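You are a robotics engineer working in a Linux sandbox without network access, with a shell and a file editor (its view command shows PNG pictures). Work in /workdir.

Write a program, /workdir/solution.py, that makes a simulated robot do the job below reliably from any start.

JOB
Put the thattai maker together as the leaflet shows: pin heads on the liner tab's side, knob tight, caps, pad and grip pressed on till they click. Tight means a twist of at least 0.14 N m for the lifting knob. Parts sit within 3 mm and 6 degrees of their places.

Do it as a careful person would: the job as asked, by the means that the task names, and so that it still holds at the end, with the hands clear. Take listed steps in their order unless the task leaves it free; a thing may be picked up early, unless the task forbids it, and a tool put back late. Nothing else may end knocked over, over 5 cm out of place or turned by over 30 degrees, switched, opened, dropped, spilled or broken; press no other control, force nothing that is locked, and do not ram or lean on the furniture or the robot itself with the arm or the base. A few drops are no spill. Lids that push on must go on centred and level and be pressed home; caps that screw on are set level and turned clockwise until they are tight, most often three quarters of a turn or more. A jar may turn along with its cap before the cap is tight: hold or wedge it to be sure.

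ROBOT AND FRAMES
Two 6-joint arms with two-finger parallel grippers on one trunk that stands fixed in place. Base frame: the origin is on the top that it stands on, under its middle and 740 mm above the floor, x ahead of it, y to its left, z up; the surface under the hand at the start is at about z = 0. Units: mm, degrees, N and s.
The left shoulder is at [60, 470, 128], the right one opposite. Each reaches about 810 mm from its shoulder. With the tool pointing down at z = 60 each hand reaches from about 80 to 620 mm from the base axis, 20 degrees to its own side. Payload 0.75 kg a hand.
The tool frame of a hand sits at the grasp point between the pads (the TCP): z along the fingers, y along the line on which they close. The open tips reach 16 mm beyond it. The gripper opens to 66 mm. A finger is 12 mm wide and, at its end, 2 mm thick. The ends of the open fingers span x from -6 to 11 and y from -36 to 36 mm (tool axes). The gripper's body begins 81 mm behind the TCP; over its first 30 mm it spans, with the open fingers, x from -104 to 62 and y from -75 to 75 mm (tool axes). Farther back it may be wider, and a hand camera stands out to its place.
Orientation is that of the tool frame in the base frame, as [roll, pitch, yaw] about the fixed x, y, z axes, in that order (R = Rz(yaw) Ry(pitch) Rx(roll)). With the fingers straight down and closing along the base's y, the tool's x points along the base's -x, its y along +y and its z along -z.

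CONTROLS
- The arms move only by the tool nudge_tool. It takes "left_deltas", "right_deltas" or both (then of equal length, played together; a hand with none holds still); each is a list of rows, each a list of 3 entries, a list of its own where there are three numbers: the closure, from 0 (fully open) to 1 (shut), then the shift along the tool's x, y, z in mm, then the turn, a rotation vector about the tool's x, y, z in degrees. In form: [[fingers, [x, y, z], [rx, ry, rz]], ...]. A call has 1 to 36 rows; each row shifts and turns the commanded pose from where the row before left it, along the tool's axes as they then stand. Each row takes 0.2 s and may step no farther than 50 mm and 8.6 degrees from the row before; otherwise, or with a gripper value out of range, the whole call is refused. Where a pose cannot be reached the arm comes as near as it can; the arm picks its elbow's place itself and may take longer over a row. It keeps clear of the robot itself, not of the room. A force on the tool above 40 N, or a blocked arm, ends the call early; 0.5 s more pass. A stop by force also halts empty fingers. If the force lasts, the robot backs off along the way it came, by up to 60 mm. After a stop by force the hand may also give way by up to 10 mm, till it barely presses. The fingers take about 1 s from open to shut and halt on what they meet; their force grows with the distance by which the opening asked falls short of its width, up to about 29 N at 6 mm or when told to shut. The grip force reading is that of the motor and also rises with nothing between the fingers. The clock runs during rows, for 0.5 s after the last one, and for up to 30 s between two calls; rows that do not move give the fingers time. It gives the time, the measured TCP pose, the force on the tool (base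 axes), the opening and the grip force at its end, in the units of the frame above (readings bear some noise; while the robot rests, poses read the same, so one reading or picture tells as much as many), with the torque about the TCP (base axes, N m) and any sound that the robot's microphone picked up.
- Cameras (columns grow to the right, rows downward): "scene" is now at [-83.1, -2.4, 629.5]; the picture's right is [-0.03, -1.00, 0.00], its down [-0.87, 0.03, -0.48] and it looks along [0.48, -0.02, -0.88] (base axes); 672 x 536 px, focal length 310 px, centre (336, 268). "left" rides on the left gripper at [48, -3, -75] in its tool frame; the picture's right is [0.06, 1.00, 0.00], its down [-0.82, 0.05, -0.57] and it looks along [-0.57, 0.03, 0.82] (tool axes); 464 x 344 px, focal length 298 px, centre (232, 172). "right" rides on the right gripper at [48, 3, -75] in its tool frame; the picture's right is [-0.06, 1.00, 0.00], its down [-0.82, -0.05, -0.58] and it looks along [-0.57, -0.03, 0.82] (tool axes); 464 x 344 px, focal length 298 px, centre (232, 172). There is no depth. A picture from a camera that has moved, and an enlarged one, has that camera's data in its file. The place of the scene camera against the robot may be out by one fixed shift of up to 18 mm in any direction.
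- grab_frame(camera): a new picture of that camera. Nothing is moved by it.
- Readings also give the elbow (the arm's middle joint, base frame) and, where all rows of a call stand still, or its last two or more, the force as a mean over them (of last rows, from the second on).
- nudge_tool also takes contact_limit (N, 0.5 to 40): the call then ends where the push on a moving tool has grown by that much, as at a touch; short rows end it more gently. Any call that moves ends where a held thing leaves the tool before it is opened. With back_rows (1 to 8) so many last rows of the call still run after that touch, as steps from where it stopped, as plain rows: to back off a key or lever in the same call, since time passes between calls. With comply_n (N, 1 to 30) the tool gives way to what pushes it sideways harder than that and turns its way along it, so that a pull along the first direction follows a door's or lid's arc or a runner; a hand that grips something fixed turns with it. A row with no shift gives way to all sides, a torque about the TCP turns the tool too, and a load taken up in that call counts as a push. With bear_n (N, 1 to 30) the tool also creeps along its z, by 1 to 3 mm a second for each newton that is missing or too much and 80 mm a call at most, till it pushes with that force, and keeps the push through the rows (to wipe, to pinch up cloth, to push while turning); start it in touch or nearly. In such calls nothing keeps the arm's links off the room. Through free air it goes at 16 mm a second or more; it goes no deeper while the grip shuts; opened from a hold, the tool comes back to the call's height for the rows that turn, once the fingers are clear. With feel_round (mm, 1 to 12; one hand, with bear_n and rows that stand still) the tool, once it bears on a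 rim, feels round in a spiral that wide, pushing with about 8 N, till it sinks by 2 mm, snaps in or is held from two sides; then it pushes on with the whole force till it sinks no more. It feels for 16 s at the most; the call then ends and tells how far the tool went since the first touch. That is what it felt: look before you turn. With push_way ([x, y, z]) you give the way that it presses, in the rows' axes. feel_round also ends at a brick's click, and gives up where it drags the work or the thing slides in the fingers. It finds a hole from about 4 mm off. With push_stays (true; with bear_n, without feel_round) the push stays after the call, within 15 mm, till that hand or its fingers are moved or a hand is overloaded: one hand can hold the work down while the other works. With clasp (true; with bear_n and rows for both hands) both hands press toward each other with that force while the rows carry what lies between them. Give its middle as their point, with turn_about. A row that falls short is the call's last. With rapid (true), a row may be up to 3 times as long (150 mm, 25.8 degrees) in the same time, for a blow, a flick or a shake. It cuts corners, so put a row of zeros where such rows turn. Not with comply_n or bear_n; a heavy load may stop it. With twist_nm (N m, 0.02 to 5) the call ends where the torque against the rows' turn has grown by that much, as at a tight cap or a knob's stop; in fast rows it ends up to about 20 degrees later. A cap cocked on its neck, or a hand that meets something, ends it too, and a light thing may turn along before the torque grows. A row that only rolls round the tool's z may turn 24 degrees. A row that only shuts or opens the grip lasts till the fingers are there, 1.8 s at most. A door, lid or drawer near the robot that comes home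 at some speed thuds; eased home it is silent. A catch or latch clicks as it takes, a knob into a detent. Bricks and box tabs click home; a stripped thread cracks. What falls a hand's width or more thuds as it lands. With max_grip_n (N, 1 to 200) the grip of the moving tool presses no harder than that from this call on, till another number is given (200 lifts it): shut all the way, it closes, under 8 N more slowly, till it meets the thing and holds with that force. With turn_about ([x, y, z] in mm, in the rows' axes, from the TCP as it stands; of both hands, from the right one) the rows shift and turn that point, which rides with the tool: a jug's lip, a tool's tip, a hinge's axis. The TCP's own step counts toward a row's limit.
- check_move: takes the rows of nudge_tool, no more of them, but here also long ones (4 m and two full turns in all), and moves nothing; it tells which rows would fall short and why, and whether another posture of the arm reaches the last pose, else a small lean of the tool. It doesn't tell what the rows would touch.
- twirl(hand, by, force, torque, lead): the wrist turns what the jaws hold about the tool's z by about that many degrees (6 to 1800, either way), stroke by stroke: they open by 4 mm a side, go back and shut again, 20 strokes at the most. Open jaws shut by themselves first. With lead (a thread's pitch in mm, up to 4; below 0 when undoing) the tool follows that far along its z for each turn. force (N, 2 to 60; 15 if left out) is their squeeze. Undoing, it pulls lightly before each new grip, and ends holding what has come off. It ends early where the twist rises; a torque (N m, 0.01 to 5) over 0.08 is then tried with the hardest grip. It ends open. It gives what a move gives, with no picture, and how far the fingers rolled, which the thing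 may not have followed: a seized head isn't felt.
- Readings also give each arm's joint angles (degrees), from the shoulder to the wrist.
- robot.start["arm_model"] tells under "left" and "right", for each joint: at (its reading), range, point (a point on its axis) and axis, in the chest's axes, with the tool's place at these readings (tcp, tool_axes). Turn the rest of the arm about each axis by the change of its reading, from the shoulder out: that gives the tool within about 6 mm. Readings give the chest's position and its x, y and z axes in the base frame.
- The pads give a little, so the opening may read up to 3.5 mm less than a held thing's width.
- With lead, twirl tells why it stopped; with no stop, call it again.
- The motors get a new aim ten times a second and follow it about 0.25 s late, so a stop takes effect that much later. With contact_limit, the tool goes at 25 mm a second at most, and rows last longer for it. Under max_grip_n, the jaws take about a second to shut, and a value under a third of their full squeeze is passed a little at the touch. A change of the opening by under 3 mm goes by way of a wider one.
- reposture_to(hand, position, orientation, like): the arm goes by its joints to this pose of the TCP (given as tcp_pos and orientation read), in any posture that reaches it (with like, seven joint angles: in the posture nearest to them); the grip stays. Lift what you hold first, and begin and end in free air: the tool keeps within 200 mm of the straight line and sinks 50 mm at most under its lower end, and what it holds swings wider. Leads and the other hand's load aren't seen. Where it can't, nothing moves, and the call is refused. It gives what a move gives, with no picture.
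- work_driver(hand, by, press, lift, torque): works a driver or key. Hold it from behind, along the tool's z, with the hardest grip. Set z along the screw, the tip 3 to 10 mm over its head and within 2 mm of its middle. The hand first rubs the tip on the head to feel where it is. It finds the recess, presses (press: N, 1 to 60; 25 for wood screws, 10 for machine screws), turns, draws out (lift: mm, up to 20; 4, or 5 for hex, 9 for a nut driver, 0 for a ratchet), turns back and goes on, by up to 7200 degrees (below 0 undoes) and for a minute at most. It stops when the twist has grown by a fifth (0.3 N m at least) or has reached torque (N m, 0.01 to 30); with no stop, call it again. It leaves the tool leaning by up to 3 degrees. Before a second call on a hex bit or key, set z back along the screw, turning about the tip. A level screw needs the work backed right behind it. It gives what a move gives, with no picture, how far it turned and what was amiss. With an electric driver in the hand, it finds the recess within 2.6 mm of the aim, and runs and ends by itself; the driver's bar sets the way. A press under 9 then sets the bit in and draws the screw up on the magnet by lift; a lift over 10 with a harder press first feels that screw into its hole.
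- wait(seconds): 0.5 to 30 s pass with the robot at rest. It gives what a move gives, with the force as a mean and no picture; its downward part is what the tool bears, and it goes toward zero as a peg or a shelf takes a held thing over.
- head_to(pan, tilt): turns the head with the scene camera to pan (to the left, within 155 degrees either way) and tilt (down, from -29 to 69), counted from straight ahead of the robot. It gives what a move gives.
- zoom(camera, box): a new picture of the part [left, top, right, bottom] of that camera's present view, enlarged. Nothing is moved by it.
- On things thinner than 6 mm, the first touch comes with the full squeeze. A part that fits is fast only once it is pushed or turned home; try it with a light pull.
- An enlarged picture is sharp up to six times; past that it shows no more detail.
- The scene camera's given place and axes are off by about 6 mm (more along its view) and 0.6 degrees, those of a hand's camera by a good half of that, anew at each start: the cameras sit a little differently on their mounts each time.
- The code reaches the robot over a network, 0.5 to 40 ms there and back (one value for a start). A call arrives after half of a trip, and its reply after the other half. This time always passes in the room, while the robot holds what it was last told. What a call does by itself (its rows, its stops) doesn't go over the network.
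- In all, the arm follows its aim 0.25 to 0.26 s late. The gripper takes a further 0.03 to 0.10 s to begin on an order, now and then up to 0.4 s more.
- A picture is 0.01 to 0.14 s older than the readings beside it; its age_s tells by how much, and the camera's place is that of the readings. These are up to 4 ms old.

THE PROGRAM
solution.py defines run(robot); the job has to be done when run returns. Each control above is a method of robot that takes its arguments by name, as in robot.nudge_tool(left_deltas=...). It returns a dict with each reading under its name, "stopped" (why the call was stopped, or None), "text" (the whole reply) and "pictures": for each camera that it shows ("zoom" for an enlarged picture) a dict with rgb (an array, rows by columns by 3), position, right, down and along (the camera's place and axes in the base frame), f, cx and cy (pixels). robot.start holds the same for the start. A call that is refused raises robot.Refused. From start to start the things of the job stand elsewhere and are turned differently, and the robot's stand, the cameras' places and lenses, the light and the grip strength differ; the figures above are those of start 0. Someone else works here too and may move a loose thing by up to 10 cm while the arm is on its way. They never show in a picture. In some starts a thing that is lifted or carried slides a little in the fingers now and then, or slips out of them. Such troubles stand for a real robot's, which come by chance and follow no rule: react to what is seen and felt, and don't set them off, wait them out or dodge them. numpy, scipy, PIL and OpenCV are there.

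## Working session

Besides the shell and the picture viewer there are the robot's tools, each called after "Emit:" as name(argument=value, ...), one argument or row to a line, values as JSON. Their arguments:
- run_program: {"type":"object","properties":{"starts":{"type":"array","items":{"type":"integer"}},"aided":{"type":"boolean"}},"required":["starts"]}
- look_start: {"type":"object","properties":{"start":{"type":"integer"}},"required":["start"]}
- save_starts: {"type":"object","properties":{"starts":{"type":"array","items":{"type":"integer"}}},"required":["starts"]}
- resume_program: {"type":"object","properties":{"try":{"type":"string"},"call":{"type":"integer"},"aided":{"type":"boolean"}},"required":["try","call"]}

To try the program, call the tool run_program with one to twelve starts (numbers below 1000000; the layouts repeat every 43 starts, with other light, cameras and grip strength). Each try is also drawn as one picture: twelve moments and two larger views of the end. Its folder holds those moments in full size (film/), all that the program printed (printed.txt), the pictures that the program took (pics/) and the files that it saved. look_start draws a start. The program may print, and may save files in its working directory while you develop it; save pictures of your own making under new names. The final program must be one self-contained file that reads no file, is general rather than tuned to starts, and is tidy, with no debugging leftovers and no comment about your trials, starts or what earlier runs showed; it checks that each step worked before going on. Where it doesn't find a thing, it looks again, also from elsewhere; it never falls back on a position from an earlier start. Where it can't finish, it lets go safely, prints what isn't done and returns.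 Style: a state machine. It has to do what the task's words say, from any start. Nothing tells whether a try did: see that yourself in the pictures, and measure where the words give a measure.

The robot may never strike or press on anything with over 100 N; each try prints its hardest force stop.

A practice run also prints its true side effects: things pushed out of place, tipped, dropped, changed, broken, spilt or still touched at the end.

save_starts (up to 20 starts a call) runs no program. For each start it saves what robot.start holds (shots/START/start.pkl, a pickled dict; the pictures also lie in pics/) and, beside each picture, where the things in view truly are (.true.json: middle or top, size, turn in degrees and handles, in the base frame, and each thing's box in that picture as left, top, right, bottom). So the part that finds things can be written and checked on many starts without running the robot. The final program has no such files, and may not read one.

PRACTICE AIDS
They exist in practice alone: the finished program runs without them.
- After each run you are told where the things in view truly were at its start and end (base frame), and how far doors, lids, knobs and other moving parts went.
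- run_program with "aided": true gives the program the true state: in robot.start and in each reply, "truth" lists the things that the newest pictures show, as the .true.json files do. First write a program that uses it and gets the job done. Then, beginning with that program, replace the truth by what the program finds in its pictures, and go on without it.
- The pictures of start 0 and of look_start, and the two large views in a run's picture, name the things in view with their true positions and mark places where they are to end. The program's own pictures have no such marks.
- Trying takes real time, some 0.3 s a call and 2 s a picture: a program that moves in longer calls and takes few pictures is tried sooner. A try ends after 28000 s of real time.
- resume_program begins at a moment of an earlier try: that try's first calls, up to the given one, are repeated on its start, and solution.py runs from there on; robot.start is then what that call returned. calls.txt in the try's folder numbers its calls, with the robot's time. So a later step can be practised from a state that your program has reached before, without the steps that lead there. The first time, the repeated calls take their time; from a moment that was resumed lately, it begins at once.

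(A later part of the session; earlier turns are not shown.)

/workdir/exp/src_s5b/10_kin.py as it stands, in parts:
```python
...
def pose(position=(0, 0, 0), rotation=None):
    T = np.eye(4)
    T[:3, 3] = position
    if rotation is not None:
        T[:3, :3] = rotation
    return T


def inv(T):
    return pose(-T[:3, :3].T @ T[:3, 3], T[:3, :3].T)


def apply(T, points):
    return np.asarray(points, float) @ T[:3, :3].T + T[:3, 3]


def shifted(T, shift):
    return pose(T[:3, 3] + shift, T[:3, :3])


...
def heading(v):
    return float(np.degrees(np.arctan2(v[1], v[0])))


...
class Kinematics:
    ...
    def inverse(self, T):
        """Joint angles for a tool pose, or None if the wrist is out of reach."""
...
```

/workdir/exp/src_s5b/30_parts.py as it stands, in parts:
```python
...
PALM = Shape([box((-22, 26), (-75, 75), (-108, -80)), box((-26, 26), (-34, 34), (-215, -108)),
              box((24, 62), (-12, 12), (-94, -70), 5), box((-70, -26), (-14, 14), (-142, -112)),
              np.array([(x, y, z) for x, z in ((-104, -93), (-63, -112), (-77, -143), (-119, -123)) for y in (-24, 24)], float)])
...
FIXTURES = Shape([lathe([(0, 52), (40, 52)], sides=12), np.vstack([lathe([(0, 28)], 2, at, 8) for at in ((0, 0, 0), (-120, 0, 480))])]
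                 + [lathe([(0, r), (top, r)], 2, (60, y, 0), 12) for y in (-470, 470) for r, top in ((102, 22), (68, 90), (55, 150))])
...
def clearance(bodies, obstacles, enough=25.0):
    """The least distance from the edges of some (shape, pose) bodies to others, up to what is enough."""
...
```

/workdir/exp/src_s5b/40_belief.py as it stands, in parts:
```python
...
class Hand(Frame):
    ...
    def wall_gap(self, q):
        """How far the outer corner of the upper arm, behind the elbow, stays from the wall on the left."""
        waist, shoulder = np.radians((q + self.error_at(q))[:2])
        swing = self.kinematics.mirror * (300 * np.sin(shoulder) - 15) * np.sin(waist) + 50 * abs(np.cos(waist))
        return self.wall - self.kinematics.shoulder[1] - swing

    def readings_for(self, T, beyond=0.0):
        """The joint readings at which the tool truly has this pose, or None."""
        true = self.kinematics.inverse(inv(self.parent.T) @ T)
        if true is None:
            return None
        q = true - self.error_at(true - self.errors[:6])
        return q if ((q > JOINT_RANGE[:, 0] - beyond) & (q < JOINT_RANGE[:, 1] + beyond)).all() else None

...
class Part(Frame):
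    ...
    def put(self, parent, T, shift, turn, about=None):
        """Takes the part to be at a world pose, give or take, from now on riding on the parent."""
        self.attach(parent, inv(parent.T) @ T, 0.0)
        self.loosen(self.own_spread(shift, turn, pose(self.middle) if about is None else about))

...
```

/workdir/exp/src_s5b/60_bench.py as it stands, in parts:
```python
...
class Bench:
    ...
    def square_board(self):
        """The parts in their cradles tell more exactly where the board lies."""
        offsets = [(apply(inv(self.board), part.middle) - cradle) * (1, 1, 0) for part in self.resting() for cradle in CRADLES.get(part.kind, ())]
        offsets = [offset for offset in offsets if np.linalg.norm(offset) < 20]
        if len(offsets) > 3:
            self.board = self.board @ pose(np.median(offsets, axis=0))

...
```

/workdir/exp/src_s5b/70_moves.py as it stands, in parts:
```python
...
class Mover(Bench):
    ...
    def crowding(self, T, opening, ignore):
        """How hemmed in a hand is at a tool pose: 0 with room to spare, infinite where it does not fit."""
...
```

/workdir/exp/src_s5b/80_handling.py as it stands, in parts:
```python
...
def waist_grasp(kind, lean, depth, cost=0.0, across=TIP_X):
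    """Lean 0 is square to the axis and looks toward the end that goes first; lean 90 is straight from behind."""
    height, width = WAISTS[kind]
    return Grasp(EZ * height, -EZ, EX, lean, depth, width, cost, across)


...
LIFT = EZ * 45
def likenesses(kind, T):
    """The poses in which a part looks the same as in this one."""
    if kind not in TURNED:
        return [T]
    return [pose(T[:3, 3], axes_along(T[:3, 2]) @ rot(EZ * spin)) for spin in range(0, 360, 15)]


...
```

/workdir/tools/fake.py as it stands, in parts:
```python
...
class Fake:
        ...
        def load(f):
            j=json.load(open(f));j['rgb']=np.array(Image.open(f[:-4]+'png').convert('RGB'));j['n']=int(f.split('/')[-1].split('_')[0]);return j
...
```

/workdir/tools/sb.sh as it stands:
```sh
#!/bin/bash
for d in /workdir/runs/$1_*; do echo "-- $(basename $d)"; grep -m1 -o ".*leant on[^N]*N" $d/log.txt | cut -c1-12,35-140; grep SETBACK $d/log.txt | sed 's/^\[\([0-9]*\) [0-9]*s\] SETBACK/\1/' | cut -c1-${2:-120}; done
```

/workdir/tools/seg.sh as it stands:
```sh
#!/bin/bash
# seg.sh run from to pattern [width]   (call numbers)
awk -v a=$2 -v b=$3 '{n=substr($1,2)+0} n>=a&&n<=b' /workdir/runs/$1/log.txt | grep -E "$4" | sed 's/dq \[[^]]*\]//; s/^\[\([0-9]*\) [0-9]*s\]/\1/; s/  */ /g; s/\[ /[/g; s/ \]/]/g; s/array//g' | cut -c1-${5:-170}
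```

Emit:
run_program(
  starts=[241,245,235,236,239,243,246,247,249,251,255,257],
)

```text
start 241: the program ran to its end; ended at 1326 s after 734 calls; force stops 0; side effects: none; picture: runs/029_start241/film.png
truly, at the start (base frame, mm): hinged base middle [376.0, -25.0, 47.0], turned -91.0 degrees; liner disc middle [432.0, -291.0, 24.0], turned -91.0 degrees; top plate middle [435.0, 240.0, 23.0], turned -175.0 degrees; lever arm middle [302.0, -265.0, 32.0], turned 179.0 degrees; hinge pin middle [233.0, -213.0, 32.0], turned 89.0 degrees; hinge pin middle [231.0, -323.0, 32.0], turned 89.0 degrees; pressure pad middle [243.0, -11.0, 19.0], turned -9.0 degrees; lifting knob middle [285.0, 334.0, 26.0], turned -100.0 degrees; hand grip middle [241.0, 213.0, 34.0], turned -91.0 degrees; pin cap middle [284.0, 96.0, 32.0], turned -91.0 degrees; pin cap middle [229.0, 97.0, 32.0], turned -91.0 degrees; teal parts board middle [357.0, -25.0, 16.0], turned -91.0 degrees; thattai maker leaflet middle [664.0, 74.0, 133.0], turned -88.0 degrees
truly, at the end (base frame, mm): hinged base middle [323.0, -26.0, 47.0], turned -88.0 degrees; liner disc middle [325.0, -42.0, 44.0], turned -87.0 degrees; top plate middle [339.0, -8.0, 45.0], turned -90.0 degrees; lever arm middle [313.0, -27.0, 69.0], turned -89.0 degrees; hinge pin middle [232.0, -30.0, 69.0], turned -168.0 degrees; hinge pin middle [414.0, -25.0, 43.0], turned -101.0 degrees; pressure pad middle [309.0, -24.0, 55.0], turned -9.0 degrees; lifting knob middle [324.0, 64.0, 55.0], turned -39.0 degrees; hand grip middle [385.0, -26.0, 69.0], turned 90.0 degrees; pin cap middle [413.0, 7.0, 43.0], turned 2.0 degrees; pin cap middle [231.0, 2.0, 69.0], turned -178.0 degrees; checked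 cloth middle [649.0, -349.0, 16.0], its own corners [[683.0, -314.0, 1.0], [625.0, -250.0, 3.0], [592.0, -419.0, 7.0], [747.0, -433.0, 1.0]], 29% lying open
The thattai maker is put together.

start 245: the program ran to its end; ended at 1565 s after 906 calls; force stops 0; side effects: none; picture: runs/029_start245/film.png
truly, at the start (base frame, mm): hinged base middle [417.0, -13.0, 47.0], turned -170.0 degrees; liner disc middle [434.0, -295.0, 24.0], turned -89.0 degrees; top plate middle [396.0, 330.0, 23.0], turned 70.0 degrees; lever arm middle [303.0, -274.0, 32.0], turned -179.0 degrees; hinge pin middle [232.0, -225.0, 32.0], turned 91.0 degrees; hinge pin middle [235.0, -335.0, 32.0], turned 91.0 degrees; pressure pad middle [216.0, 27.0, 19.0], turned -165.0 degrees; lifting knob middle [132.0, 248.0, 14.0], turned 8.0 degrees; hand grip middle [224.0, 202.0, 34.0], turned -89.0 degrees; pin cap middle [271.0, 86.0, 32.0], turned -89.0 degrees; pin cap middle [216.0, 85.0, 32.0], turned -89.0 degrees; teal parts board middle [348.0, -32.0, 16.0], turned -89.0 degrees; thattai maker leaflet middle [650.0, 6.0, 133.0], turned -95.0 degrees
truly, at the end (base frame, mm): hinged base middle [309.0, -43.0, 47.0], turned -90.0 degrees; liner disc middle [309.0, -59.0, 44.0], turned -90.0 degrees; top plate middle [325.0, -26.0, 45.0], turned -92.0 degrees; lever arm middle [299.0, -45.0, 69.0], turned -92.0 degrees; hinge pin middle [218.0, -44.0, 69.0], turned -168.0 degrees; hinge pin middle [400.0, -46.0, 43.0], turned -74.0 degrees; pressure pad middle [295.0, -40.0, 55.0], turned 162.0 degrees; lifting knob middle [313.0, 47.0, 55.0], turned 19.0 degrees; hand grip middle [371.0, -48.0, 69.0], turned 86.0 degrees; pin cap middle [218.0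, -12.0, 69.0], turned -179.0 degrees; pin cap middle [400.0, -14.0, 43.0], turned 0.0 degrees; checked cloth middle [649.0, -349.0, 16.0], its own corners [[683.0, -314.0, 1.0], [625.0, -250.0, 3.0], [592.0, -419.0, 7.0], [747.0, -433.0, 1.0]], 29% lying open
plate: the left hand does not hold the plate
knob: the knob is not where it was
The thattai maker is put together.

start 235: the program ran to its end; ended at 1174 s after 1602 calls; force stops 0; side effects: none; picture: runs/029_start235/film.png
truly, at the start (base frame, mm): hinged base middle [306.0, -24.0, 47.0], turned -89.0 degrees; liner disc middle [437.0, -299.0, 24.0], turned -11.0 degrees; top plate middle [425.0, 285.0, 23.0], turned -90.0 degrees; lever arm middle [305.0, -211.0, 32.0], turned 180.0 degrees; hinge pin middle [235.0, -161.0, 32.0], turned 90.0 degrees; hinge pin middle [235.0, -271.0, 32.0], turned 90.0 degrees; pressure pad middle [207.0, 423.0, 7.0], turned -173.0 degrees; lifting knob middle [350.0, 448.0, 14.0], turned 180.0 degrees; hand grip middle [235.0, 266.0, 34.0], turned -90.0 degrees; pin cap middle [280.0, 149.0, 32.0], turned -90.0 degrees; pin cap middle [225.0, 149.0, 32.0], turned -90.0 degrees; teal parts board middle [355.0, 30.0, 16.0], turned -90.0 degrees; thattai maker leaflet middle [663.0, 117.0, 133.0], turned -87.0 degrees
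truly, at the end (base frame, mm): hinged base middle [297.0, -12.0, 47.0], turned -92.0 degrees; liner disc middle [298.0, -27.0, 44.0], turned -91.0 degrees; top plate middle [313.0, 5.0, 45.0], turned -93.0 degrees; lever arm middle [305.0, -211.0, 32.0], turned 180.0 degrees; hinge pin middle [387.0, -16.0, 43.0], turned -4.0 degrees; hinge pin middle [235.0, -271.0, 32.0], turned 90.0 degrees; pressure pad middle [207.0, 423.0, 7.0], turned -173.0 degrees; lifting knob middle [303.0, 78.0, 55.0], turned -134.0 degrees; hand grip middle [235.0, 266.0, 34.0], turned -90.0 degrees; pin cap middle [280.0, 149.0, 32.0], turned -90.0 degrees; pin cap middle [388.0, 16.0, 43.0], turned -2.0 degrees; checked cloth middle [649.0, -349.0, 16.0], its own corners [[683.0, -314.0, 1.0], [625.0, -250.0, 3.0], [592.0, -419.0, 7.0], [747.0, -433.0, 1.0]], 29% lying open
pad: the left arm was held up
pad: the left arm was stopped on its way
pad: the left arm was held up
pad: the left arm was held up
pad: the left arm was stopped on its way
pad: the left arm was held up
pad: the left arm was held up
pad: the left arm was stopped on its way
Not done: pad, lever, high pin, high cap, grip

start 236: the program ran to its end; ended at 1405 s after 753 calls; force stops 0; side effects: none; picture: runs/029_start236/film.png
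truly, at the start (base frame, mm): hinged base middle [324.0, 80.0, 47.0], turned -90.0 degrees; liner disc middle [403.0, -116.0, 24.0], turned -95.0 degrees; top plate middle [347.0, 348.0, 23.0], turned -75.0 degrees; lever arm middle [255.0, -161.0, 32.0], turned -180.0 degrees; hinge pin middle [185.0, -111.0, 32.0], turned 90.0 degrees; hinge pin middle [185.0, -221.0, 32.0], turned 90.0 degrees; pressure pad middle [78.0, 279.0, 7.0], turned -101.0 degrees; lifting knob middle [115.0, 343.0, 14.0], turned 18.0 degrees; hand grip middle [185.0, 316.0, 34.0], turned -90.0 degrees; pin cap middle [230.0, 199.0, 32.0], turned -90.0 degrees; pin cap middle [175.0, 199.0, 32.0], turned -90.0 degrees; checked cloth middle [599.0, -299.0, 16.0], its own corners [[633.0, -264.0, 1.0], [575.0, -200.0, 3.0], [542.0, -369.0, 7.0], [697.0, -383.0, 1.0]], 29% lying open; teal parts board middle [305.0, 80.0, 16.0], turned -90.0 degrees
truly, at the end (base frame, mm): hinged base middle [295.0, 51.0, 47.0], turned -87.0 degrees; liner disc middle [298.0, 35.0, 44.0], turned -87.0 degrees; top plate middle [310.0, 69.0, 45.0], turned -88.0 degrees; lever arm middle [285.0, 52.0, 69.0], turned -86.0 degrees; hinge pin middle [205.0, 45.0, 70.0], turned -177.0 degrees; hinge pin middle [386.0, 53.0, 43.0], turned -89.0 degrees; pressure pad middle [281.0, 52.0, 55.0], turned 155.0 degrees; lifting knob middle [294.0, 141.0, 55.0], turned 56.0 degrees; hand grip middle [357.0, 57.0, 69.0], turned 92.0 degrees; pin cap middle [385.0, 85.0, 43.0], turned -177.0 degrees; pin cap middle [203.0, 77.0, 70.0], turned -177.0 degrees; checked cloth middle [599.0, -299.0, 16.0], its own corners [[633.0, -264.0, 1.0], [575.0, -200.0, 3.0], [542.0, -369.0, 7.0], [697.0, -383.0, 1.0]], 29%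 lying open; teal parts board middle [305.0, 80.0, 16.0], turned -90.0 degrees
low cap: the cap lies otherwise than it seemed
low cap: the cap lies otherwise than it seemed
high cap: the cap is not where it was
The thattai maker is put together.

start 239: the program ran to its end; ended at 1455 s after 763 calls; force stops 0; side effects: none; picture: runs/029_start239/film.png
truly, at the start (base frame, mm): hinged base middle [360.0, -46.0, 47.0], turned -172.0 degrees; liner disc middle [410.0, -310.0, 24.0], turned 95.0 degrees; top plate middle [441.0, 270.0, 23.0], turned 0.0 degrees; lever arm middle [306.0, -264.0, 32.0], turned 179.0 degrees; hinge pin middle [236.0, -213.0, 32.0], turned 89.0 degrees; hinge pin middle [235.0, -323.0, 32.0], turned 89.0 degrees; pressure pad middle [295.0, 134.0, 19.0], turned 88.0 degrees; lifting knob middle [220.0, 283.0, 26.0], turned -76.0 degrees; hand grip middle [243.0, 214.0, 34.0], turned -91.0 degrees; pin cap middle [286.0, 96.0, 32.0], turned -91.0 degrees; pin cap middle [231.0, 97.0, 32.0], turned -91.0 degrees; teal parts board middle [359.0, -24.0, 16.0], turned -91.0 degrees; thattai maker leaflet middle [648.0, 63.0, 133.0], turned -92.0 degrees
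truly, at the end (base frame, mm): hinged base middle [314.0, -37.0, 47.0], turned -91.0 degrees; liner disc middle [315.0, -53.0, 44.0], turned -91.0 degrees; top plate middle [330.0, -20.0, 45.0], turned -93.0 degrees; lever arm middle [304.0, -38.0, 69.0], turned -93.0 degrees; hinge pin middle [405.0, -41.0, 43.0], turned -106.0 degrees; hinge pin middle [223.0, -37.0, 69.0], turned -179.0 degrees; pressure pad middle [300.0, -34.0, 55.0], turned -75.0 degrees; lifting knob middle [319.0, 53.0, 55.0], turned 93.0 degrees; hand grip middle [376.0, -42.0, 69.0], turned 86.0 degrees; pin cap middle [405.0, -9.0, 43.0], turned -1.0 degrees; pin cap middle [223.0, -5.0, 69.0], turned 180.0 degrees; checked cloth middle [649.0, -349.0, 16.0], its own corners [[683.0, -314.0, 1.0], [625.0, -250.0, 3.0], [592.0, -419.0, 7.0], [747.0, -433.0, 1.0]], 29% lying open
lever: the lever is not home
The thattai maker is put together.

start 243: the program ran to its end; ended at 1322 s after 704 calls; force stops 0; side effects: none; picture: runs/029_start243/film.png
truly, at the start (base frame, mm): hinged base middle [437.0, 27.0, 47.0], turned 169.0 degrees; liner disc middle [418.0, -258.0, 24.0], turned -176.0 degrees; top plate middle [426.0, 257.0, 23.0], turned -94.0 degrees; lever arm middle [305.0, -261.0, 32.0], turned -180.0 degrees; hinge pin middle [235.0, -211.0, 32.0], turned 90.0 degrees; hinge pin middle [235.0, -321.0, 32.0], turned 90.0 degrees; pressure pad middle [305.0, 331.0, 19.0], turned -103.0 degrees; lifting knob middle [158.0, 200.0, 14.0], turned 140.0 degrees; hand grip middle [235.0, 216.0, 34.0], turned -90.0 degrees; pin cap middle [280.0, 99.0, 32.0], turned -90.0 degrees; pin cap middle [225.0, 99.0, 32.0], turned -90.0 degrees; checked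 cloth middle [649.0, -399.0, 16.0], its own corners [[683.0, -364.0, 1.0], [625.0, -300.0, 3.0], [592.0, -469.0, 7.0], [747.0, -483.0, 1.0]], 29% lying open; teal parts board middle [355.0, -20.0, 16.0], turned -90.0 degrees
truly, at the end (base frame, mm): hinged base middle [310.0, -45.0, 47.0], turned -93.0 degrees; liner disc middle [311.0, -61.0, 44.0], turned -92.0 degrees; top plate middle [327.0, -29.0, 45.0], turned -94.0 degrees; lever arm middle [300.0, -48.0, 69.0], turned -95.0 degrees; hinge pin middle [220.0, -42.0, 69.0], turned -168.0 degrees; hinge pin middle [401.0, -51.0, 43.0], turned -90.0 degrees; pressure pad middle [296.0, -42.0, 55.0], turned 152.0 degrees; lifting knob middle [317.0, 44.0, 55.0], turned -166.0 degrees; hand grip middle [372.0, -55.0, 69.0], turned 84.0 degrees; pin cap middle [403.0, -19.0, 43.0], turned -3.0 degrees; pin cap middle [221.0, -10.0, 69.0], turned 177.0 degrees; checked cloth middle [649.0, -399.0, 16.0], its own corners [[683.0, -364.0, 1.0], [625.0, -300.0, 3.0], [592.0, -469.0, 7.0], [747.0, -483.0, 1.0]], 29% lying open
The thattai maker is put together.

start 246: the program ran to its end; ended at 1328 s after 720 calls; force stops 0; side effects: none; picture: runs/029_start246/film.png
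truly, at the start (base frame, mm): hinged base middle [371.0, 32.0, 47.0], turned -92.0 degrees; liner disc middle [434.0, -242.0, 24.0], turned 85.0 degrees; top plate middle [428.0, 286.0, 23.0], turned -92.0 degrees; lever arm middle [296.0, -207.0, 32.0], turned 178.0 degrees; hinge pin middle [227.0, -155.0, 32.0], turned 88.0 degrees; hinge pin middle [224.0, -265.0, 32.0], turned 88.0 degrees; pressure pad middle [210.0, 433.0, 7.0], turned -135.0 degrees; lifting knob middle [331.0, 145.0, 26.0], turned 73.0 degrees; hand grip middle [238.0, 271.0, 34.0], turned -92.0 degrees; pin cap middle [280.0, 153.0, 32.0], turned -92.0 degrees; pin cap middle [225.0, 155.0, 32.0], turned -92.0 degrees; checked cloth middle [649.0, -349.0, 16.0], its own corners [[683.0, -314.0, 1.0], [625.0, -250.0, 3.0], [592.0, -419.0, 7.0], [747.0, -433.0, 1.0]], 29% lying open
truly, at the end (base frame, mm): hinged base middle [300.0, 4.0, 47.0], turned -87.0 degrees; liner disc middle [302.0, -11.0, 44.0], turned -87.0 degrees; top plate middle [314.0, 21.0, 45.0], turned -88.0 degrees; lever arm middle [290.0, 3.0, 69.0], turned -88.0 degrees; hinge pin middle [391.0, 6.0, 43.0], turned -19.0 degrees; hinge pin middle [209.0, -3.0, 69.0], turned -159.0 degrees; pressure pad middle [285.0, 5.0, 55.0], turned 108.0 degrees; lifting knob middle [297.0, 93.0, 55.0], turned 141.0 degrees; hand grip middle [362.0, 6.0, 69.0], turned 53.0 degrees; pin cap middle [207.0, 29.0, 69.0], turned 3.0 degrees; pin cap middle [389.0, 38.0, 43.0], turned 3.0 degrees; checked cloth middle [649.0, -349.0, 16.0], its own corners [[683.0, -314.0, 1.0], [625.0, -250.0, 3.0], [592.0, -419.0, 7.0], [747.0, -433.0, 1.0]], 29% lying open
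The thattai maker is put together.

start 247: the program ran to its end; ended at 1368 s after 771 calls; force stops 0; side effects: none; picture: runs/029_start247/film.png
truly, at the start (base frame, mm): hinged base middle [322.0, 107.0, 47.0], turned -8.0 degrees; liner disc middle [332.0, -275.0, 24.0], turned -59.0 degrees; top plate middle [320.0, 373.0, 23.0], turned 131.0 degrees; lever arm middle [205.0, -211.0, 32.0], turned -180.0 degrees; hinge pin middle [135.0, -161.0, 32.0], turned 90.0 degrees; hinge pin middle [135.0, -271.0, 32.0], turned 90.0 degrees; pressure pad middle [52.0, 79.0, 7.0], turned 150.0 degrees; lifting knob middle [68.0, 277.0, 14.0], turned -15.0 degrees; hand grip middle [135.0, 266.0, 34.0], turned -90.0 degrees; pin cap middle [180.0, 149.0, 32.0], turned -90.0 degrees; pin cap middle [125.0, 149.0, 32.0], turned -90.0 degrees; checked cloth middle [549.0, -349.0, 16.0], its own corners [[583.0, -314.0, 1.0], [525.0, -250.0, 3.0], [492.0, -419.0, 7.0], [647.0, -433.0, 1.0]], 29% lying open; teal parts board middle [255.0, 30.0, 16.0], turned -90.0 degrees
truly, at the end (base frame, mm): hinged base middle [249.0, 47.0, 47.0], turned -85.0 degrees; liner disc middle [252.0, 31.0, 44.0], turned -84.0 degrees; top plate middle [263.0, 63.0, 45.0], turned -85.0 degrees; lever arm middle [239.0, 46.0, 69.0], turned -85.0 degrees; hinge pin middle [159.0, 37.0, 69.0], turned -175.0 degrees; hinge pin middle [340.0, 53.0, 43.0], turned -108.0 degrees; pressure pad middle [235.0, 45.0, 55.0], turned -134.0 degrees; lifting knob middle [242.0, 134.0, 55.0], turned 58.0 degrees; hand grip middle [311.0, 53.0, 69.0], turned 94.0 degrees; pin cap middle [156.0, 69.0, 69.0], turned 7.0 degrees; pin cap middle [337.0, 85.0, 43.0],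 turned 5.0 degrees; checked cloth middle [549.0, -349.0, 16.0], its own corners [[583.0, -314.0, 1.0], [525.0, -250.0, 3.0], [492.0, -419.0, 7.0], [647.0, -433.0, 1.0]], 29% lying open
The thattai maker is put together.

start 249: the program ran to its end; ended at 1338 s after 731 calls; force stops 0; side effects: none; picture: runs/029_start249/film.png
truly, at the start (base frame, mm): hinged base middle [324.0, -20.0, 47.0], turned -90.0 degrees; liner disc middle [379.0, -368.0, 24.0], turned 68.0 degrees; top plate middle [388.0, 195.0, 23.0], turned -5.0 degrees; lever arm middle [255.0, -261.0, 32.0], turned 180.0 degrees; hinge pin middle [185.0, -211.0, 32.0], turned 90.0 degrees; hinge pin middle [185.0, -321.0, 32.0], turned 90.0 degrees; pressure pad middle [96.0, 302.0, 7.0], turned -65.0 degrees; lifting knob middle [149.0, 289.0, 26.0], turned -5.0 degrees; hand grip middle [185.0, 216.0, 34.0], turned -90.0 degrees; pin cap middle [230.0, 99.0, 32.0], turned -90.0 degrees; pin cap middle [175.0, 99.0, 32.0], turned -90.0 degrees; teal parts board middle [305.0, -20.0, 16.0], turned -90.0 degrees; thattai maker leaflet middle [624.0, -44.0, 133.0], turned -90.0 degrees
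truly, at the end (base frame, mm): hinged base middle [303.0, -6.0, 47.0], turned -89.0 degrees; liner disc middle [305.0, -22.0, 44.0], turned -89.0 degrees; top plate middle [319.0, 12.0, 45.0], turned -91.0 degrees; lever arm middle [293.0, -6.0, 69.0], turned -90.0 degrees; hinge pin middle [212.0, -9.0, 69.0], turned -177.0 degrees; hinge pin middle [394.0, -6.0, 43.0], turned -179.0 degrees; pressure pad middle [289.0, -4.0, 55.0], turned -139.0 degrees; lifting knob middle [305.0, 84.0, 55.0], turned -132.0 degrees; hand grip middle [365.0, -6.0, 69.0], turned 89.0 degrees; pin cap middle [394.0, 26.0, 43.0], turned 1.0 degrees; pin cap middle [212.0, 23.0, 69.0], turned -179.0 degrees; checked cloth middle [599.0, -399.0, 16.0], its own corners [[633.0, -364.0, 1.0], [575.0, -300.0, 3.0], [542.0, -469.0, 7.0], [697.0, -483.0, 1.0]], 29% lying open
The thattai maker is put together.

start 251: the program ran to its end; ended at 1657 s after 885 calls; force stops 0; side effects: none; picture: runs/029_start251/film.png
truly, at the start (base frame, mm): hinged base middle [226.0, -3.0, 47.0], turned 96.0 degrees; liner disc middle [429.0, -247.0, 24.0], turned -89.0 degrees; top plate middle [440.0, 356.0, 23.0], turned 172.0 degrees; lever arm middle [298.0, -225.0, 32.0], turned -179.0 degrees; hinge pin middle [227.0, -177.0, 32.0], turned 91.0 degrees; hinge pin middle [229.0, -287.0, 32.0], turned 91.0 degrees; pressure pad middle [221.0, 448.0, 7.0], turned 3.0 degrees; lifting knob middle [287.0, 408.0, 14.0], turned 38.0 degrees; hand grip middle [218.0, 250.0, 34.0], turned -89.0 degrees; pin cap middle [266.0, 134.0, 32.0], turned -89.0 degrees; pin cap middle [211.0, 133.0, 32.0], turned -89.0 degrees; checked cloth middle [649.0, -349.0, 16.0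], its own corners [[683.0, -314.0, 1.0], [625.0, -250.0, 3.0], [592.0, -419.0, 7.0], [747.0, -433.0, 1.0]], 29% lying open
truly, at the end (base frame, mm): hinged base middle [289.0, -18.0, 47.0], turned -94.0 degrees; liner disc middle [290.0, -34.0, 44.0], turned -93.0 degrees; top plate middle [306.0, -3.0, 45.0], turned -95.0 degrees; lever arm middle [279.0, -18.0, 69.0], turned -94.0 degrees; hinge pin middle [198.0, -14.0, 69.0], turned 176.0 degrees; hinge pin middle [380.0, -27.0, 43.0], turned -63.0 degrees; pressure pad middle [275.0, -16.0, 55.0], turned 138.0 degrees; lifting knob middle [297.0, 70.0, 55.0], turned -101.0 degrees; hand grip middle [351.0, -24.0, 69.0], turned -79.0 degrees; pin cap middle [200.0, 18.0, 69.0], turned 176.0 degrees; pin cap middle [382.0, 5.0, 43.0], turned -5.0 degrees; checked cloth middle [649.0, -349.0, 16.0], its own corners [[683.0, -314.0, 1.0], [625.0, -250.0, 3.0], [592.0, -419.0, 7.0], [747.0, -433.0, 1.0]], 29% lying open
high pin: the pin does not go in
high pin: the pin does not go in
high cap: the cap is not where it was
The thattai maker is put together.

start 255: the program ran to its end; ended at 1292 s after 694 calls; force stops 0; side effects: none; picture: runs/029_start255/film.png
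truly, at the start (base frame, mm): hinged base middle [366.0, -75.0, 47.0], turned -88.0 degrees; liner disc middle [370.0, -299.0, 24.0], turned -91.0 degrees; top plate middle [372.0, 222.0, 23.0], turned -91.0 degrees; lever arm middle [240.0, -272.0, 32.0], turned 179.0 degrees; hinge pin middle [172.0, -220.0, 32.0], turned 89.0 degrees; hinge pin middle [169.0, -330.0, 32.0], turned 89.0 degrees; pressure pad middle [433.0, 89.0, 19.0], turned 62.0 degrees; lifting knob middle [163.0, 3.0, 26.0], turned -16.0 degrees; hand grip middle [182.0, 207.0, 34.0], turned -91.0 degrees; pin cap middle [224.0, 89.0, 32.0], turned -91.0 degrees; pin cap middle [169.0, 90.0, 32.0], turned -91.0 degrees; teal parts board middle [296.0, -32.0, 16.0], turned -91.0 degrees; thattai maker leaflet middle [610.0, -8.0, 133.0], turned -87.0 degrees
truly, at the end (base frame, mm): hinged base middle [304.0, -15.0, 47.0], turned -91.0 degrees; liner disc middle [305.0, -31.0, 44.0], turned -91.0 degrees; top plate middle [320.0, 2.0, 45.0], turned -92.0 degrees; lever arm middle [294.0, -15.0, 69.0], turned -91.0 degrees; hinge pin middle [395.0, -19.0, 43.0], turned -97.0 degrees; hinge pin middle [213.0, -15.0, 69.0], turned 179.0 degrees; pressure pad middle [289.0, -13.0, 55.0], turned 63.0 degrees; lifting knob middle [308.0, 75.0, 55.0], turned 76.0 degrees; hand grip middle [366.0, -17.0, 69.0], turned -38.0 degrees; pin cap middle [213.0, 17.0, 69.0], turned -1.0 degrees; pin cap middle [395.0, 13.0, 43.0], turned -1.0 degrees; checked cloth middle [599.0, -399.0, 16.0], its own corners [[633.0, -364.0, 1.0], [575.0, -300.0, 3.0], [542.0, -469.0, 7.0], [697.0, -483.0, 1.0]], 29% lying open
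plate: the plate is not where it was
The thattai maker is put together.

start 257: the program ran to its end; ended at 1336 s after 711 calls; force stops 0; side effects: none; picture: runs/029_start257/film.png
truly, at the start (base frame, mm): hinged base middle [399.0, 8.0, 47.0], turned -174.0 degrees; liner disc middle [431.0, -290.0, 24.0], turned -88.0 degrees; top plate middle [367.0, 228.0, 23.0], turned -178.0 degrees; lever arm middle [300.0, -271.0, 32.0], turned -178.0 degrees; hinge pin middle [228.0, -224.0, 32.0], turned 92.0 degrees; hinge pin middle [232.0, -334.0, 32.0], turned 92.0 degrees; pressure pad middle [251.0, 242.0, 19.0], turned 17.0 degrees; lifting knob middle [334.0, 346.0, 26.0], turned 53.0 degrees; hand grip middle [210.0, 203.0, 34.0], turned -88.0 degrees; pin cap middle [260.0, 88.0, 32.0], turned -88.0 degrees; pin cap middle [205.0, 86.0, 32.0], turned -88.0 degrees; teal parts board middle [340.0, -28.0, 16.0], turned -88.0 degrees; thattai maker leaflet middle [652.0, -33.0, 133.0], turned -95.0 degrees
truly, at the end (base frame, mm): hinged base middle [309.0, -32.0, 47.0], turned -91.0 degrees; liner disc middle [310.0, -48.0, 44.0], turned -90.0 degrees; top plate middle [324.0, -16.0, 45.0], turned -92.0 degrees; lever arm middle [299.0, -34.0, 69.0], turned -92.0 degrees; hinge pin middle [218.0, -33.0, 69.0], turned 176.0 degrees; hinge pin middle [399.0, -36.0, 43.0], turned -71.0 degrees; pressure pad middle [294.0, -30.0, 55.0], turned -118.0 degrees; lifting knob middle [312.0, 57.0, 55.0], turned -85.0 degrees; hand grip middle [371.0, -37.0, 69.0], turned 87.0 degrees; pin cap middle [218.0, -1.0, 69.0], turned 178.0 degrees; pin cap middle [400.0, -4.0, 43.0], turned -1.0 degrees; checked cloth middle [649.0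, -399.0, 16.0], its own corners [[683.0, -364.0, 1.0], [625.0, -300.0, 3.0], [592.0, -469.0, 7.0], [747.0, -483.0, 1.0]], 29% lying open
The thattai maker is put together.
```

```bash
cd /workdir && tools/sb.sh 029
```

```text
-- 029_start235
611 pad regrasp the left arm was held up @ <genexpr> relay pick pinch settle
630 pad fetch the left arm was stopped on its way @ pick pinch travel
789 pad regrasp the left arm was held up @ <genexpr> relay pick pinch settle
954 pad regrasp the left arm was held up @ <genexpr> relay pick pinch settle
1114 pad regrasp the left arm was stopped on its way @ <genexpr> relay pick pinch travel
1273 pad regrasp the left arm was held up @ <genexpr> relay pick pinch settle
1438 pad regrasp the left arm was held up @ <genexpr> relay pick pinch settle
1598 pad regrasp the left arm was stopped on its way @ <genexpr> relay pick pinch travel
-- 029_start236
201 low cap fetch the cap lies otherwise than it seemed @ pick pinch confirm reconsider
206 low cap fetch the cap lies otherwise than it seemed @ pick pinch confirm reconsider
616 high cap fetch the cap is not where it was @ pick pinch confirm
-- 029_start239
537 lever verify the lever is not home @ 
-- 029_start241
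-- 029_start243
-- 029_start245
247 plate fetch the left hand does not hold the plate @ lift check_hold
409 knob fetch the knob is not where it was @ pick pinch confirm
-- 029_start246
-- 029_start247
-- 029_start249
-- 029_start251
574 high pin insert the pin does not go in @ 
613 high pin insert the pin does not go in @ 
730 high cap fetch the cap is not where it was @ pick pinch confirm
-- 029_start255
98 plate fetch the plate is not where it was @ pick pinch confirm
-- 029_start257
```

```bash
cd /workdir; tools/seg.sh 029_start235 400 792 'SETBACK|FITT|LAYOUT|>>' 330 | tail -14;  grep -h "^\[\(60[0-9]\|61[01]\|630\) .*mv" runs/029_start235/log.txt | cut -c1-170
```

```text
557 LAYOUT 1 256 None 0s
606 LAYOUT 1 8 3.15 0s
610 >> nudge_tool stopped= None left hand out of reach, approached as far as the arm can: row 2 (row 2: the arm would meet the robot's body; short by 7.0 mm and 0.0 degrees)
611 SETBACK pad regrasp the left arm was held up @ <genexpr> relay pick pinch settle
628 FITTINGS [(3.6, 'l')]
630 >> nudge_tool stopped= None left hand out of reach, approached as far as the arm can: row 32 (row 32: the arm would meet the robot's body; short by 3.0 mm and 2.0 degrees)
630 SETBACK pad fetch the left arm was stopped on its way @ pick pinch travel
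647 FITTINGS []
647 FITTINGS [(0.1, 'l'), (0.1, 'r'), (0.3, 'l')]
692 LAYOUT 2 8 4.2 0s
738 LAYOUT 2 256 None 0s
783 LAYOUT 2 8 4.2 0s
788 >> nudge_tool stopped= None left hand out of reach, approached as far as the arm can: row 3 (row 3: the arm would meet the robot's body; short by 6.0 mm and 0.0 degrees)
789 SETBACK pad regrasp the left arm was held up @ <genexpr> relay pick pinch settle
[607 888s]    mv l 29  [213.  412.6  67.9] err [ 2.45 -1.01  1.45] dq [-0.02 -0.41 -0.22 -0.23 -0.19 -0.53] w 65.5 
[610 889s]    mv l 3  [213.2 412.2  65.6] err [ 2.43 -1.52 21.59] dq [-0.11 -4.15 -1.79  0.39  4.45 -2.63] w 35.5 STOP
[611 891s]    mv l 1  [212.1 413.5  68.4] err [0.1 0.2 1.3] dq [ 0.18 -0.57  0.13 -0.2   0.02 -0.11] w 35.5 
[630 911s]    mv l 32  [214.5 413.9  68.8] err [ 4.59 -2.04  4.13] dq [-0.75  0.14 -1.28  0.36  0.71 -4.33] w 65.5 STOP
```

```bash
cd /workdir && cat > exp/why235.py <<'E'
with open('/workdir/runs/029_start235/views.pkl','rb') as f:
    while True:
        e=pickle.load(f)
        if e['n']>=609: break
with open('/workdir/runs/029_start235/moves.pkl','rb') as f:
    while True:
        m=pickle.load(f)
        if m['n']>=607: break
a=J.left;err=a.kinematics.inverse(e['hands'][0][0])-m['q'];print('err',err);a.hand.errors[:6]=err
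for p,(k,T) in zip(J.parts.values(),e['bodies']): p.put(J.world,T,1,1)
J.square_board();pad=J.parts['pad'];print(pad.middle,apply(inv(J.board),pad.middle))
print('lean',*[f'{s:3d}' for s in range(0,360,15)])
for lean in np.arange(30,151,7.5):
    g=waist_grasp('pad',lean,3.5);row=[]
    for U in likenesses('pad',pose(pad.T[:3,3])):
        T=U@g.tool;c='.'
        Ts=[T,shifted(T,LIFT)];qs=[a.hand.readings_for(X) for X in Ts]
        if J.crowding(T,g.gape,[pad])==np.inf: c='  c'
        elif any(q is None for q in qs): c='  r'
        elif min(a.hand.wall_gap(q) for q in qs)<3: c='w%2d'%-min(a.hand.wall_gap(q) for q in qs)
        else: c='%3d'%clearance([(PALM,T)],[(FIXTURES,np.eye(4))],90.)
        row.append(c)
    print('%4d'%lean,*row)
print('face',*['%3d'%(heading(-(U@waist_grasp('pad',90,3.5).tool)[:3,0])%360) for U in likenesses('pad',np.eye(4))])
E
python3 exp/dry.py 20 exp/why235.py
```

```text
err [ 2.18  0.98 -0.74 -0.34 -0.84  7.88]
[209.65 416.85   7.02] [-150.86  392.52    7.02]
lean   0  15  30  45  60  75  90 105 120 135 150 165 180 195 210 225 240 255 270 285 300 315 330 345
  30   c   c   c   c   c   c   c   c   c   c   c   c   c   c   c   c   c   c   c   c   c   c   c   c
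  37   c   c   c   c   c   c   c   c   c   c   c   c   c   c   c   c   c   c   c   c   c   c   c   c
  45   c   c   c   c   c   c   c   c   c   c   c   c   c   c   c   c   c   c   c   c   c   c   c   c
  52   c   c   c   c   c   c   c   c   c   c   c   c   c   c   c   c   c   c   c   c   c   c   c   c
  60   c   c   c   c   c   c   c   c   c   c   c   c   c   c   c   c   c   c   c   c   c   c   c   c
  67   c   c   c   c   c   c w 0  53   c   c   c   c   c   c   c   c   c   c   c   c   c   c   c   c
  75   c   c   c   c   c w22 w10 w 0   c   c   c   c   c   c   c   c   c  17   7   c   c   c   c   c
  82   c   c   c   c   c w16 w10 w 3   c   c   c   c   c   c   c   c   c  17  10  10   c   c   c   c
  90   c   c   c   c   c w-1 w-1 w-2   c   c   c   c   c   c   c   c   c  18  14  19   c   c   c   c
  97   c   c   c   c   c  17  11  12   c   c   c   c   c   c   c   c   c w12 w 7 w 3   c   c   c   c
 105   c   c   c   c   c  17   8   5   c   c   c   c   c   c   c   c   c w21 w11 w 1   c   c   c   c
 112   c   c   c   c   c  17   7   c   c   c   c   c   c   c   c   c   c   c w 4  49   c   c   c   c
 120   c   c   c   c   c  17   6   c   c   c   c   c   c   c   c   c   c   c  41  60   c   c   c   c
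 127   c   c   c   c   c   c   6   c   c   c   c   c   c   c   c   c   c   c  49  65   c   c   c   c
 135   c   c   c   c   c   c   c   c   c   c   c   c   c   c   c   c   c   c   c  66   c   c   c   c
 142   c   c   c   c   c   c   c   c   c   c   c   c   c   c   c   c   c   c   c   c   c   c   c   c
 150   c   c   c   c   c   c   c   c   c   c   c   c   c   c   c   c   c   c   c   c   c   c   c   c
face 180 194 210 225 240 255 270 285 300 315 330 345 360  15  30  44  59  75  89 104 120 135 149 165
```

```bash
cd /workdir && wc -l src/* && cat src/70_moves.py
```

```text
   134 src/10_kin.py
   254 src/20_vision.py
   116 src/30_parts.py
   164 src/40_belief.py
   209 src/50_arm.py
   293 src/60_bench.py
   125 src/70_moves.py
   205 src/80_handling.py
   140 src/85_staging.py
   463 src/90_job.py
  2103 total


# ---------------------------------------------------------------- getting about

def joint_line(start, end):
    """Joint waypoints, eased in and out."""
    count = int(np.ceil(max(np.abs(end - start)[:3].sum() / 4.0, np.abs(end - start).max() / 5.0, 1)))
    shares = np.arange(1, count + 1) / count
    return [start + (end - start) * (s - 0.6 * np.sin(2 * np.pi * s) / (2 * np.pi)) for s in shares]


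class Mover(Bench):
    def floor(self):
        return [(TABLE, np.eye(4))] + ([] if self.board is None else [(BOARD, self.board)])

    def obstacles(self, ignore=()):
        things = [part.body for part in self.resting() if part not in ignore] + [(s, self.trunk.T) for s in (FIXTURES, WALL)]
        return things + ([] if self.board is None else [self.leaflet])

    def room(self, arm, q, opening=None):
        """The clearance of an arm and its load in a posture, up to 25 mm."""
        if arm.hand.wall_gap(q) < 0:
            return arm.hand.wall_gap(q)
        bodies, T = arm.bodies(q, opening), arm.hand.chain(q)[0]
        hand = bodies[:5] + ([(arm.load.shape, T @ arm.load.local)] if arm.load else [])
        return min(clearance(hand, self.obstacles() + self.floor()), clearance(hand + bodies[5:], self.other(arm).bodies()))

    def crowding(self, T, opening, ignore):
        """How hemmed in a hand is at a tool pose: 0 with room to spare, infinite where it does not fit."""
        fingers, body = fingers_at(FINGERS, T, opening), fingers_at(FINGER_ROOTS, T, opening) + [(PALM, T)]
        if clearance(fingers, self.floor()) < -0.5:
            return np.inf
        things = self.obstacles(ignore)
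        ease = min(clearance(fingers, things, 10.0) / 10, (clearance(body, things + self.floor(), 24.0) - 4) / 20)
        beside_board = 1 - clearance(fingers, [(BOARD, self.board)], 10.0) / 10 if T[2, 3] < TIP_Z + BOARD_TOP - 2 else 0.0
        return 1.6 * (1 - ease) ** 2 + 4 * beside_board ** 2 if ease > 0 else np.inf

    def strain(self, arm, T):
        """How awkward a tool pose is for an arm: 0 at ease, infinite out of reach."""
        q = arm.hand.readings_for(T)
        if q is None or arm.hand.wall_gap(q) < 3:
            return np.inf
        margins = np.minimum(q - JOINT_RANGE[:, 0], JOINT_RANGE[:, 1] - q)
        return float((np.maximum(0, 1 - margins / 20) ** 2).sum())

    def barred(self, arm, T):
        """Near its own body, the robot is asked whether it will go to a tool pose."""
        if clearance([(PALM, T)], [(FIXTURES, self.trunk.T)], 50.0) >= 50:
            return False
        step = inv(arm.command) @ arm.command_for(arm.hand.readings_for(T), np.zeros(6))
        rows = {arm.side + "_deltas": [[arm.closure, step[:3, 3].tolist(), rotvec(step).tolist()]]}
        return "no clear posture" in self.robot.check_move(**rows)["text"]

    def climb(self, arm, T, height):
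        """Joint readings straight up from a tool pose toward a height, as far as the arm can."""
        readings = [arm.hand.readings_for(U) for U in line(T, shifted(T, EZ * (height - T[2, 3])))] if height > T[2, 3] + 5 else []
        return list(itertools.takewhile(lambda q: q is not None and arm.hand.wall_gap(q) > 0, readings))

    def route(self, arm, target):
        """A clear way to a tool pose through the joints, over the top if need be; or None."""
        start, goal = arm.hand.q, arm.hand.readings_for(target, 2.0)
        if goal is None:
            return None
        first, last = self.room(arm, start), self.room(arm, goal)
        if last < 1:
            return None
        low = min(arm.T[2, 3], target[2, 3])
        for wanted, height in itertools.product((18.0, 8.0), low + vec(0, 40, 80, 130, 190)):
            up, down = [start] + self.climb(arm, arm.T, height), self.climb(arm, target, height)[::-1] + [goal]
            via = (up[-1] + down[0]) / 2
            via[1:3] = max(via[1] - 20, -12), min(via[2] + 12, 125)
            for middle in (joint_line(up[-1], down[0]), joint_line(up[-1], via) + joint_line(via, down[0])):
                path = up[1:] + middle + down[1:]
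                gone = np.cumsum(np.abs(np.diff([start] + path, axis=0)) @ (2, 2, 2, 0.5, 1, 0.3))
                needed = np.minimum(wanted, np.minimum(max(first, -20) + 0.4 * gone, last + 0.4 * (gone[-1] - gone)) - 3)
                if all(self.room(arm, q) >= least for q, least in zip(path, needed)):
                    return path
        return None

    def travel(self, arm, target):
        path = self.route(arm, target)
        if path is None and not self.parked(self.other(arm)):
            self.park(self.other(arm))
            path = self.route(arm, target)
        if path is None:
            raise Setback(f"there is no clear way for the {arm.side} arm")
        if not arm.follow(path):
            raise Setback(f"the {arm.side} arm was stopped on its way")

    def parking(self, arm):
        m = arm.kinematics.mirror
        return pose((330, -15 - 435 * m, 250), hand_axes(20 * m))

    def parked(self, arm):
        return gap(arm.T, self.parking(arm))[0] < 40

    def park(self, arm):
        if not self.parked(arm):
            path = self.route(arm, self.parking(arm))
            if path is None or not arm.follow(path):
                raise Setback(f"the {arm.side} arm cannot get out of the way")

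    def look(self, camera, centre=None, radius=None, parts=(), bearings=False):
        """Takes a picture and fits the given parts, each with what it carries; gives their fits.
        With bearings, the camera first finds itself from all that lies in view."""
        view = camera.view(centre, radius)
        if view is None:
            return [None] * len(parts)
        if bearings:
            self.observe(camera, view, self.resting(), self.world, 0.6)
        return [self.observe(camera, view, self.family(part), part) for part in parts]

    def calibrate(self, arm):
        """Learns an arm's joint errors by looking at the parts from a few sides."""
        m, good = arm.kinematics.mirror, 0
        for x, y, facing, lean in ((-20, 170, 90, 0), (-60, 150, 20, -10), (40, 190, 150, 0), (-60, 260, 70, 15), (0, 110, 110, -10)):
            target = pose(apply(self.board, (x, -m * y, 170)), hand_axes(m * facing, lean))
            if good < 3 and self.strain(arm, target) < 1:
                self.travel(arm, target)
                view = arm.camera.view()
                fits = [self.observe(arm.camera, view, self.resting(), self.world, slack) for slack in (2.0, 0.6)]
                good += bool(fits[1] and fits[1].score > 0.55)
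        self.park(arm)
        if good < 2:
            raise Setback(f"the {arm.side} hand's camera does not find the parts")
```

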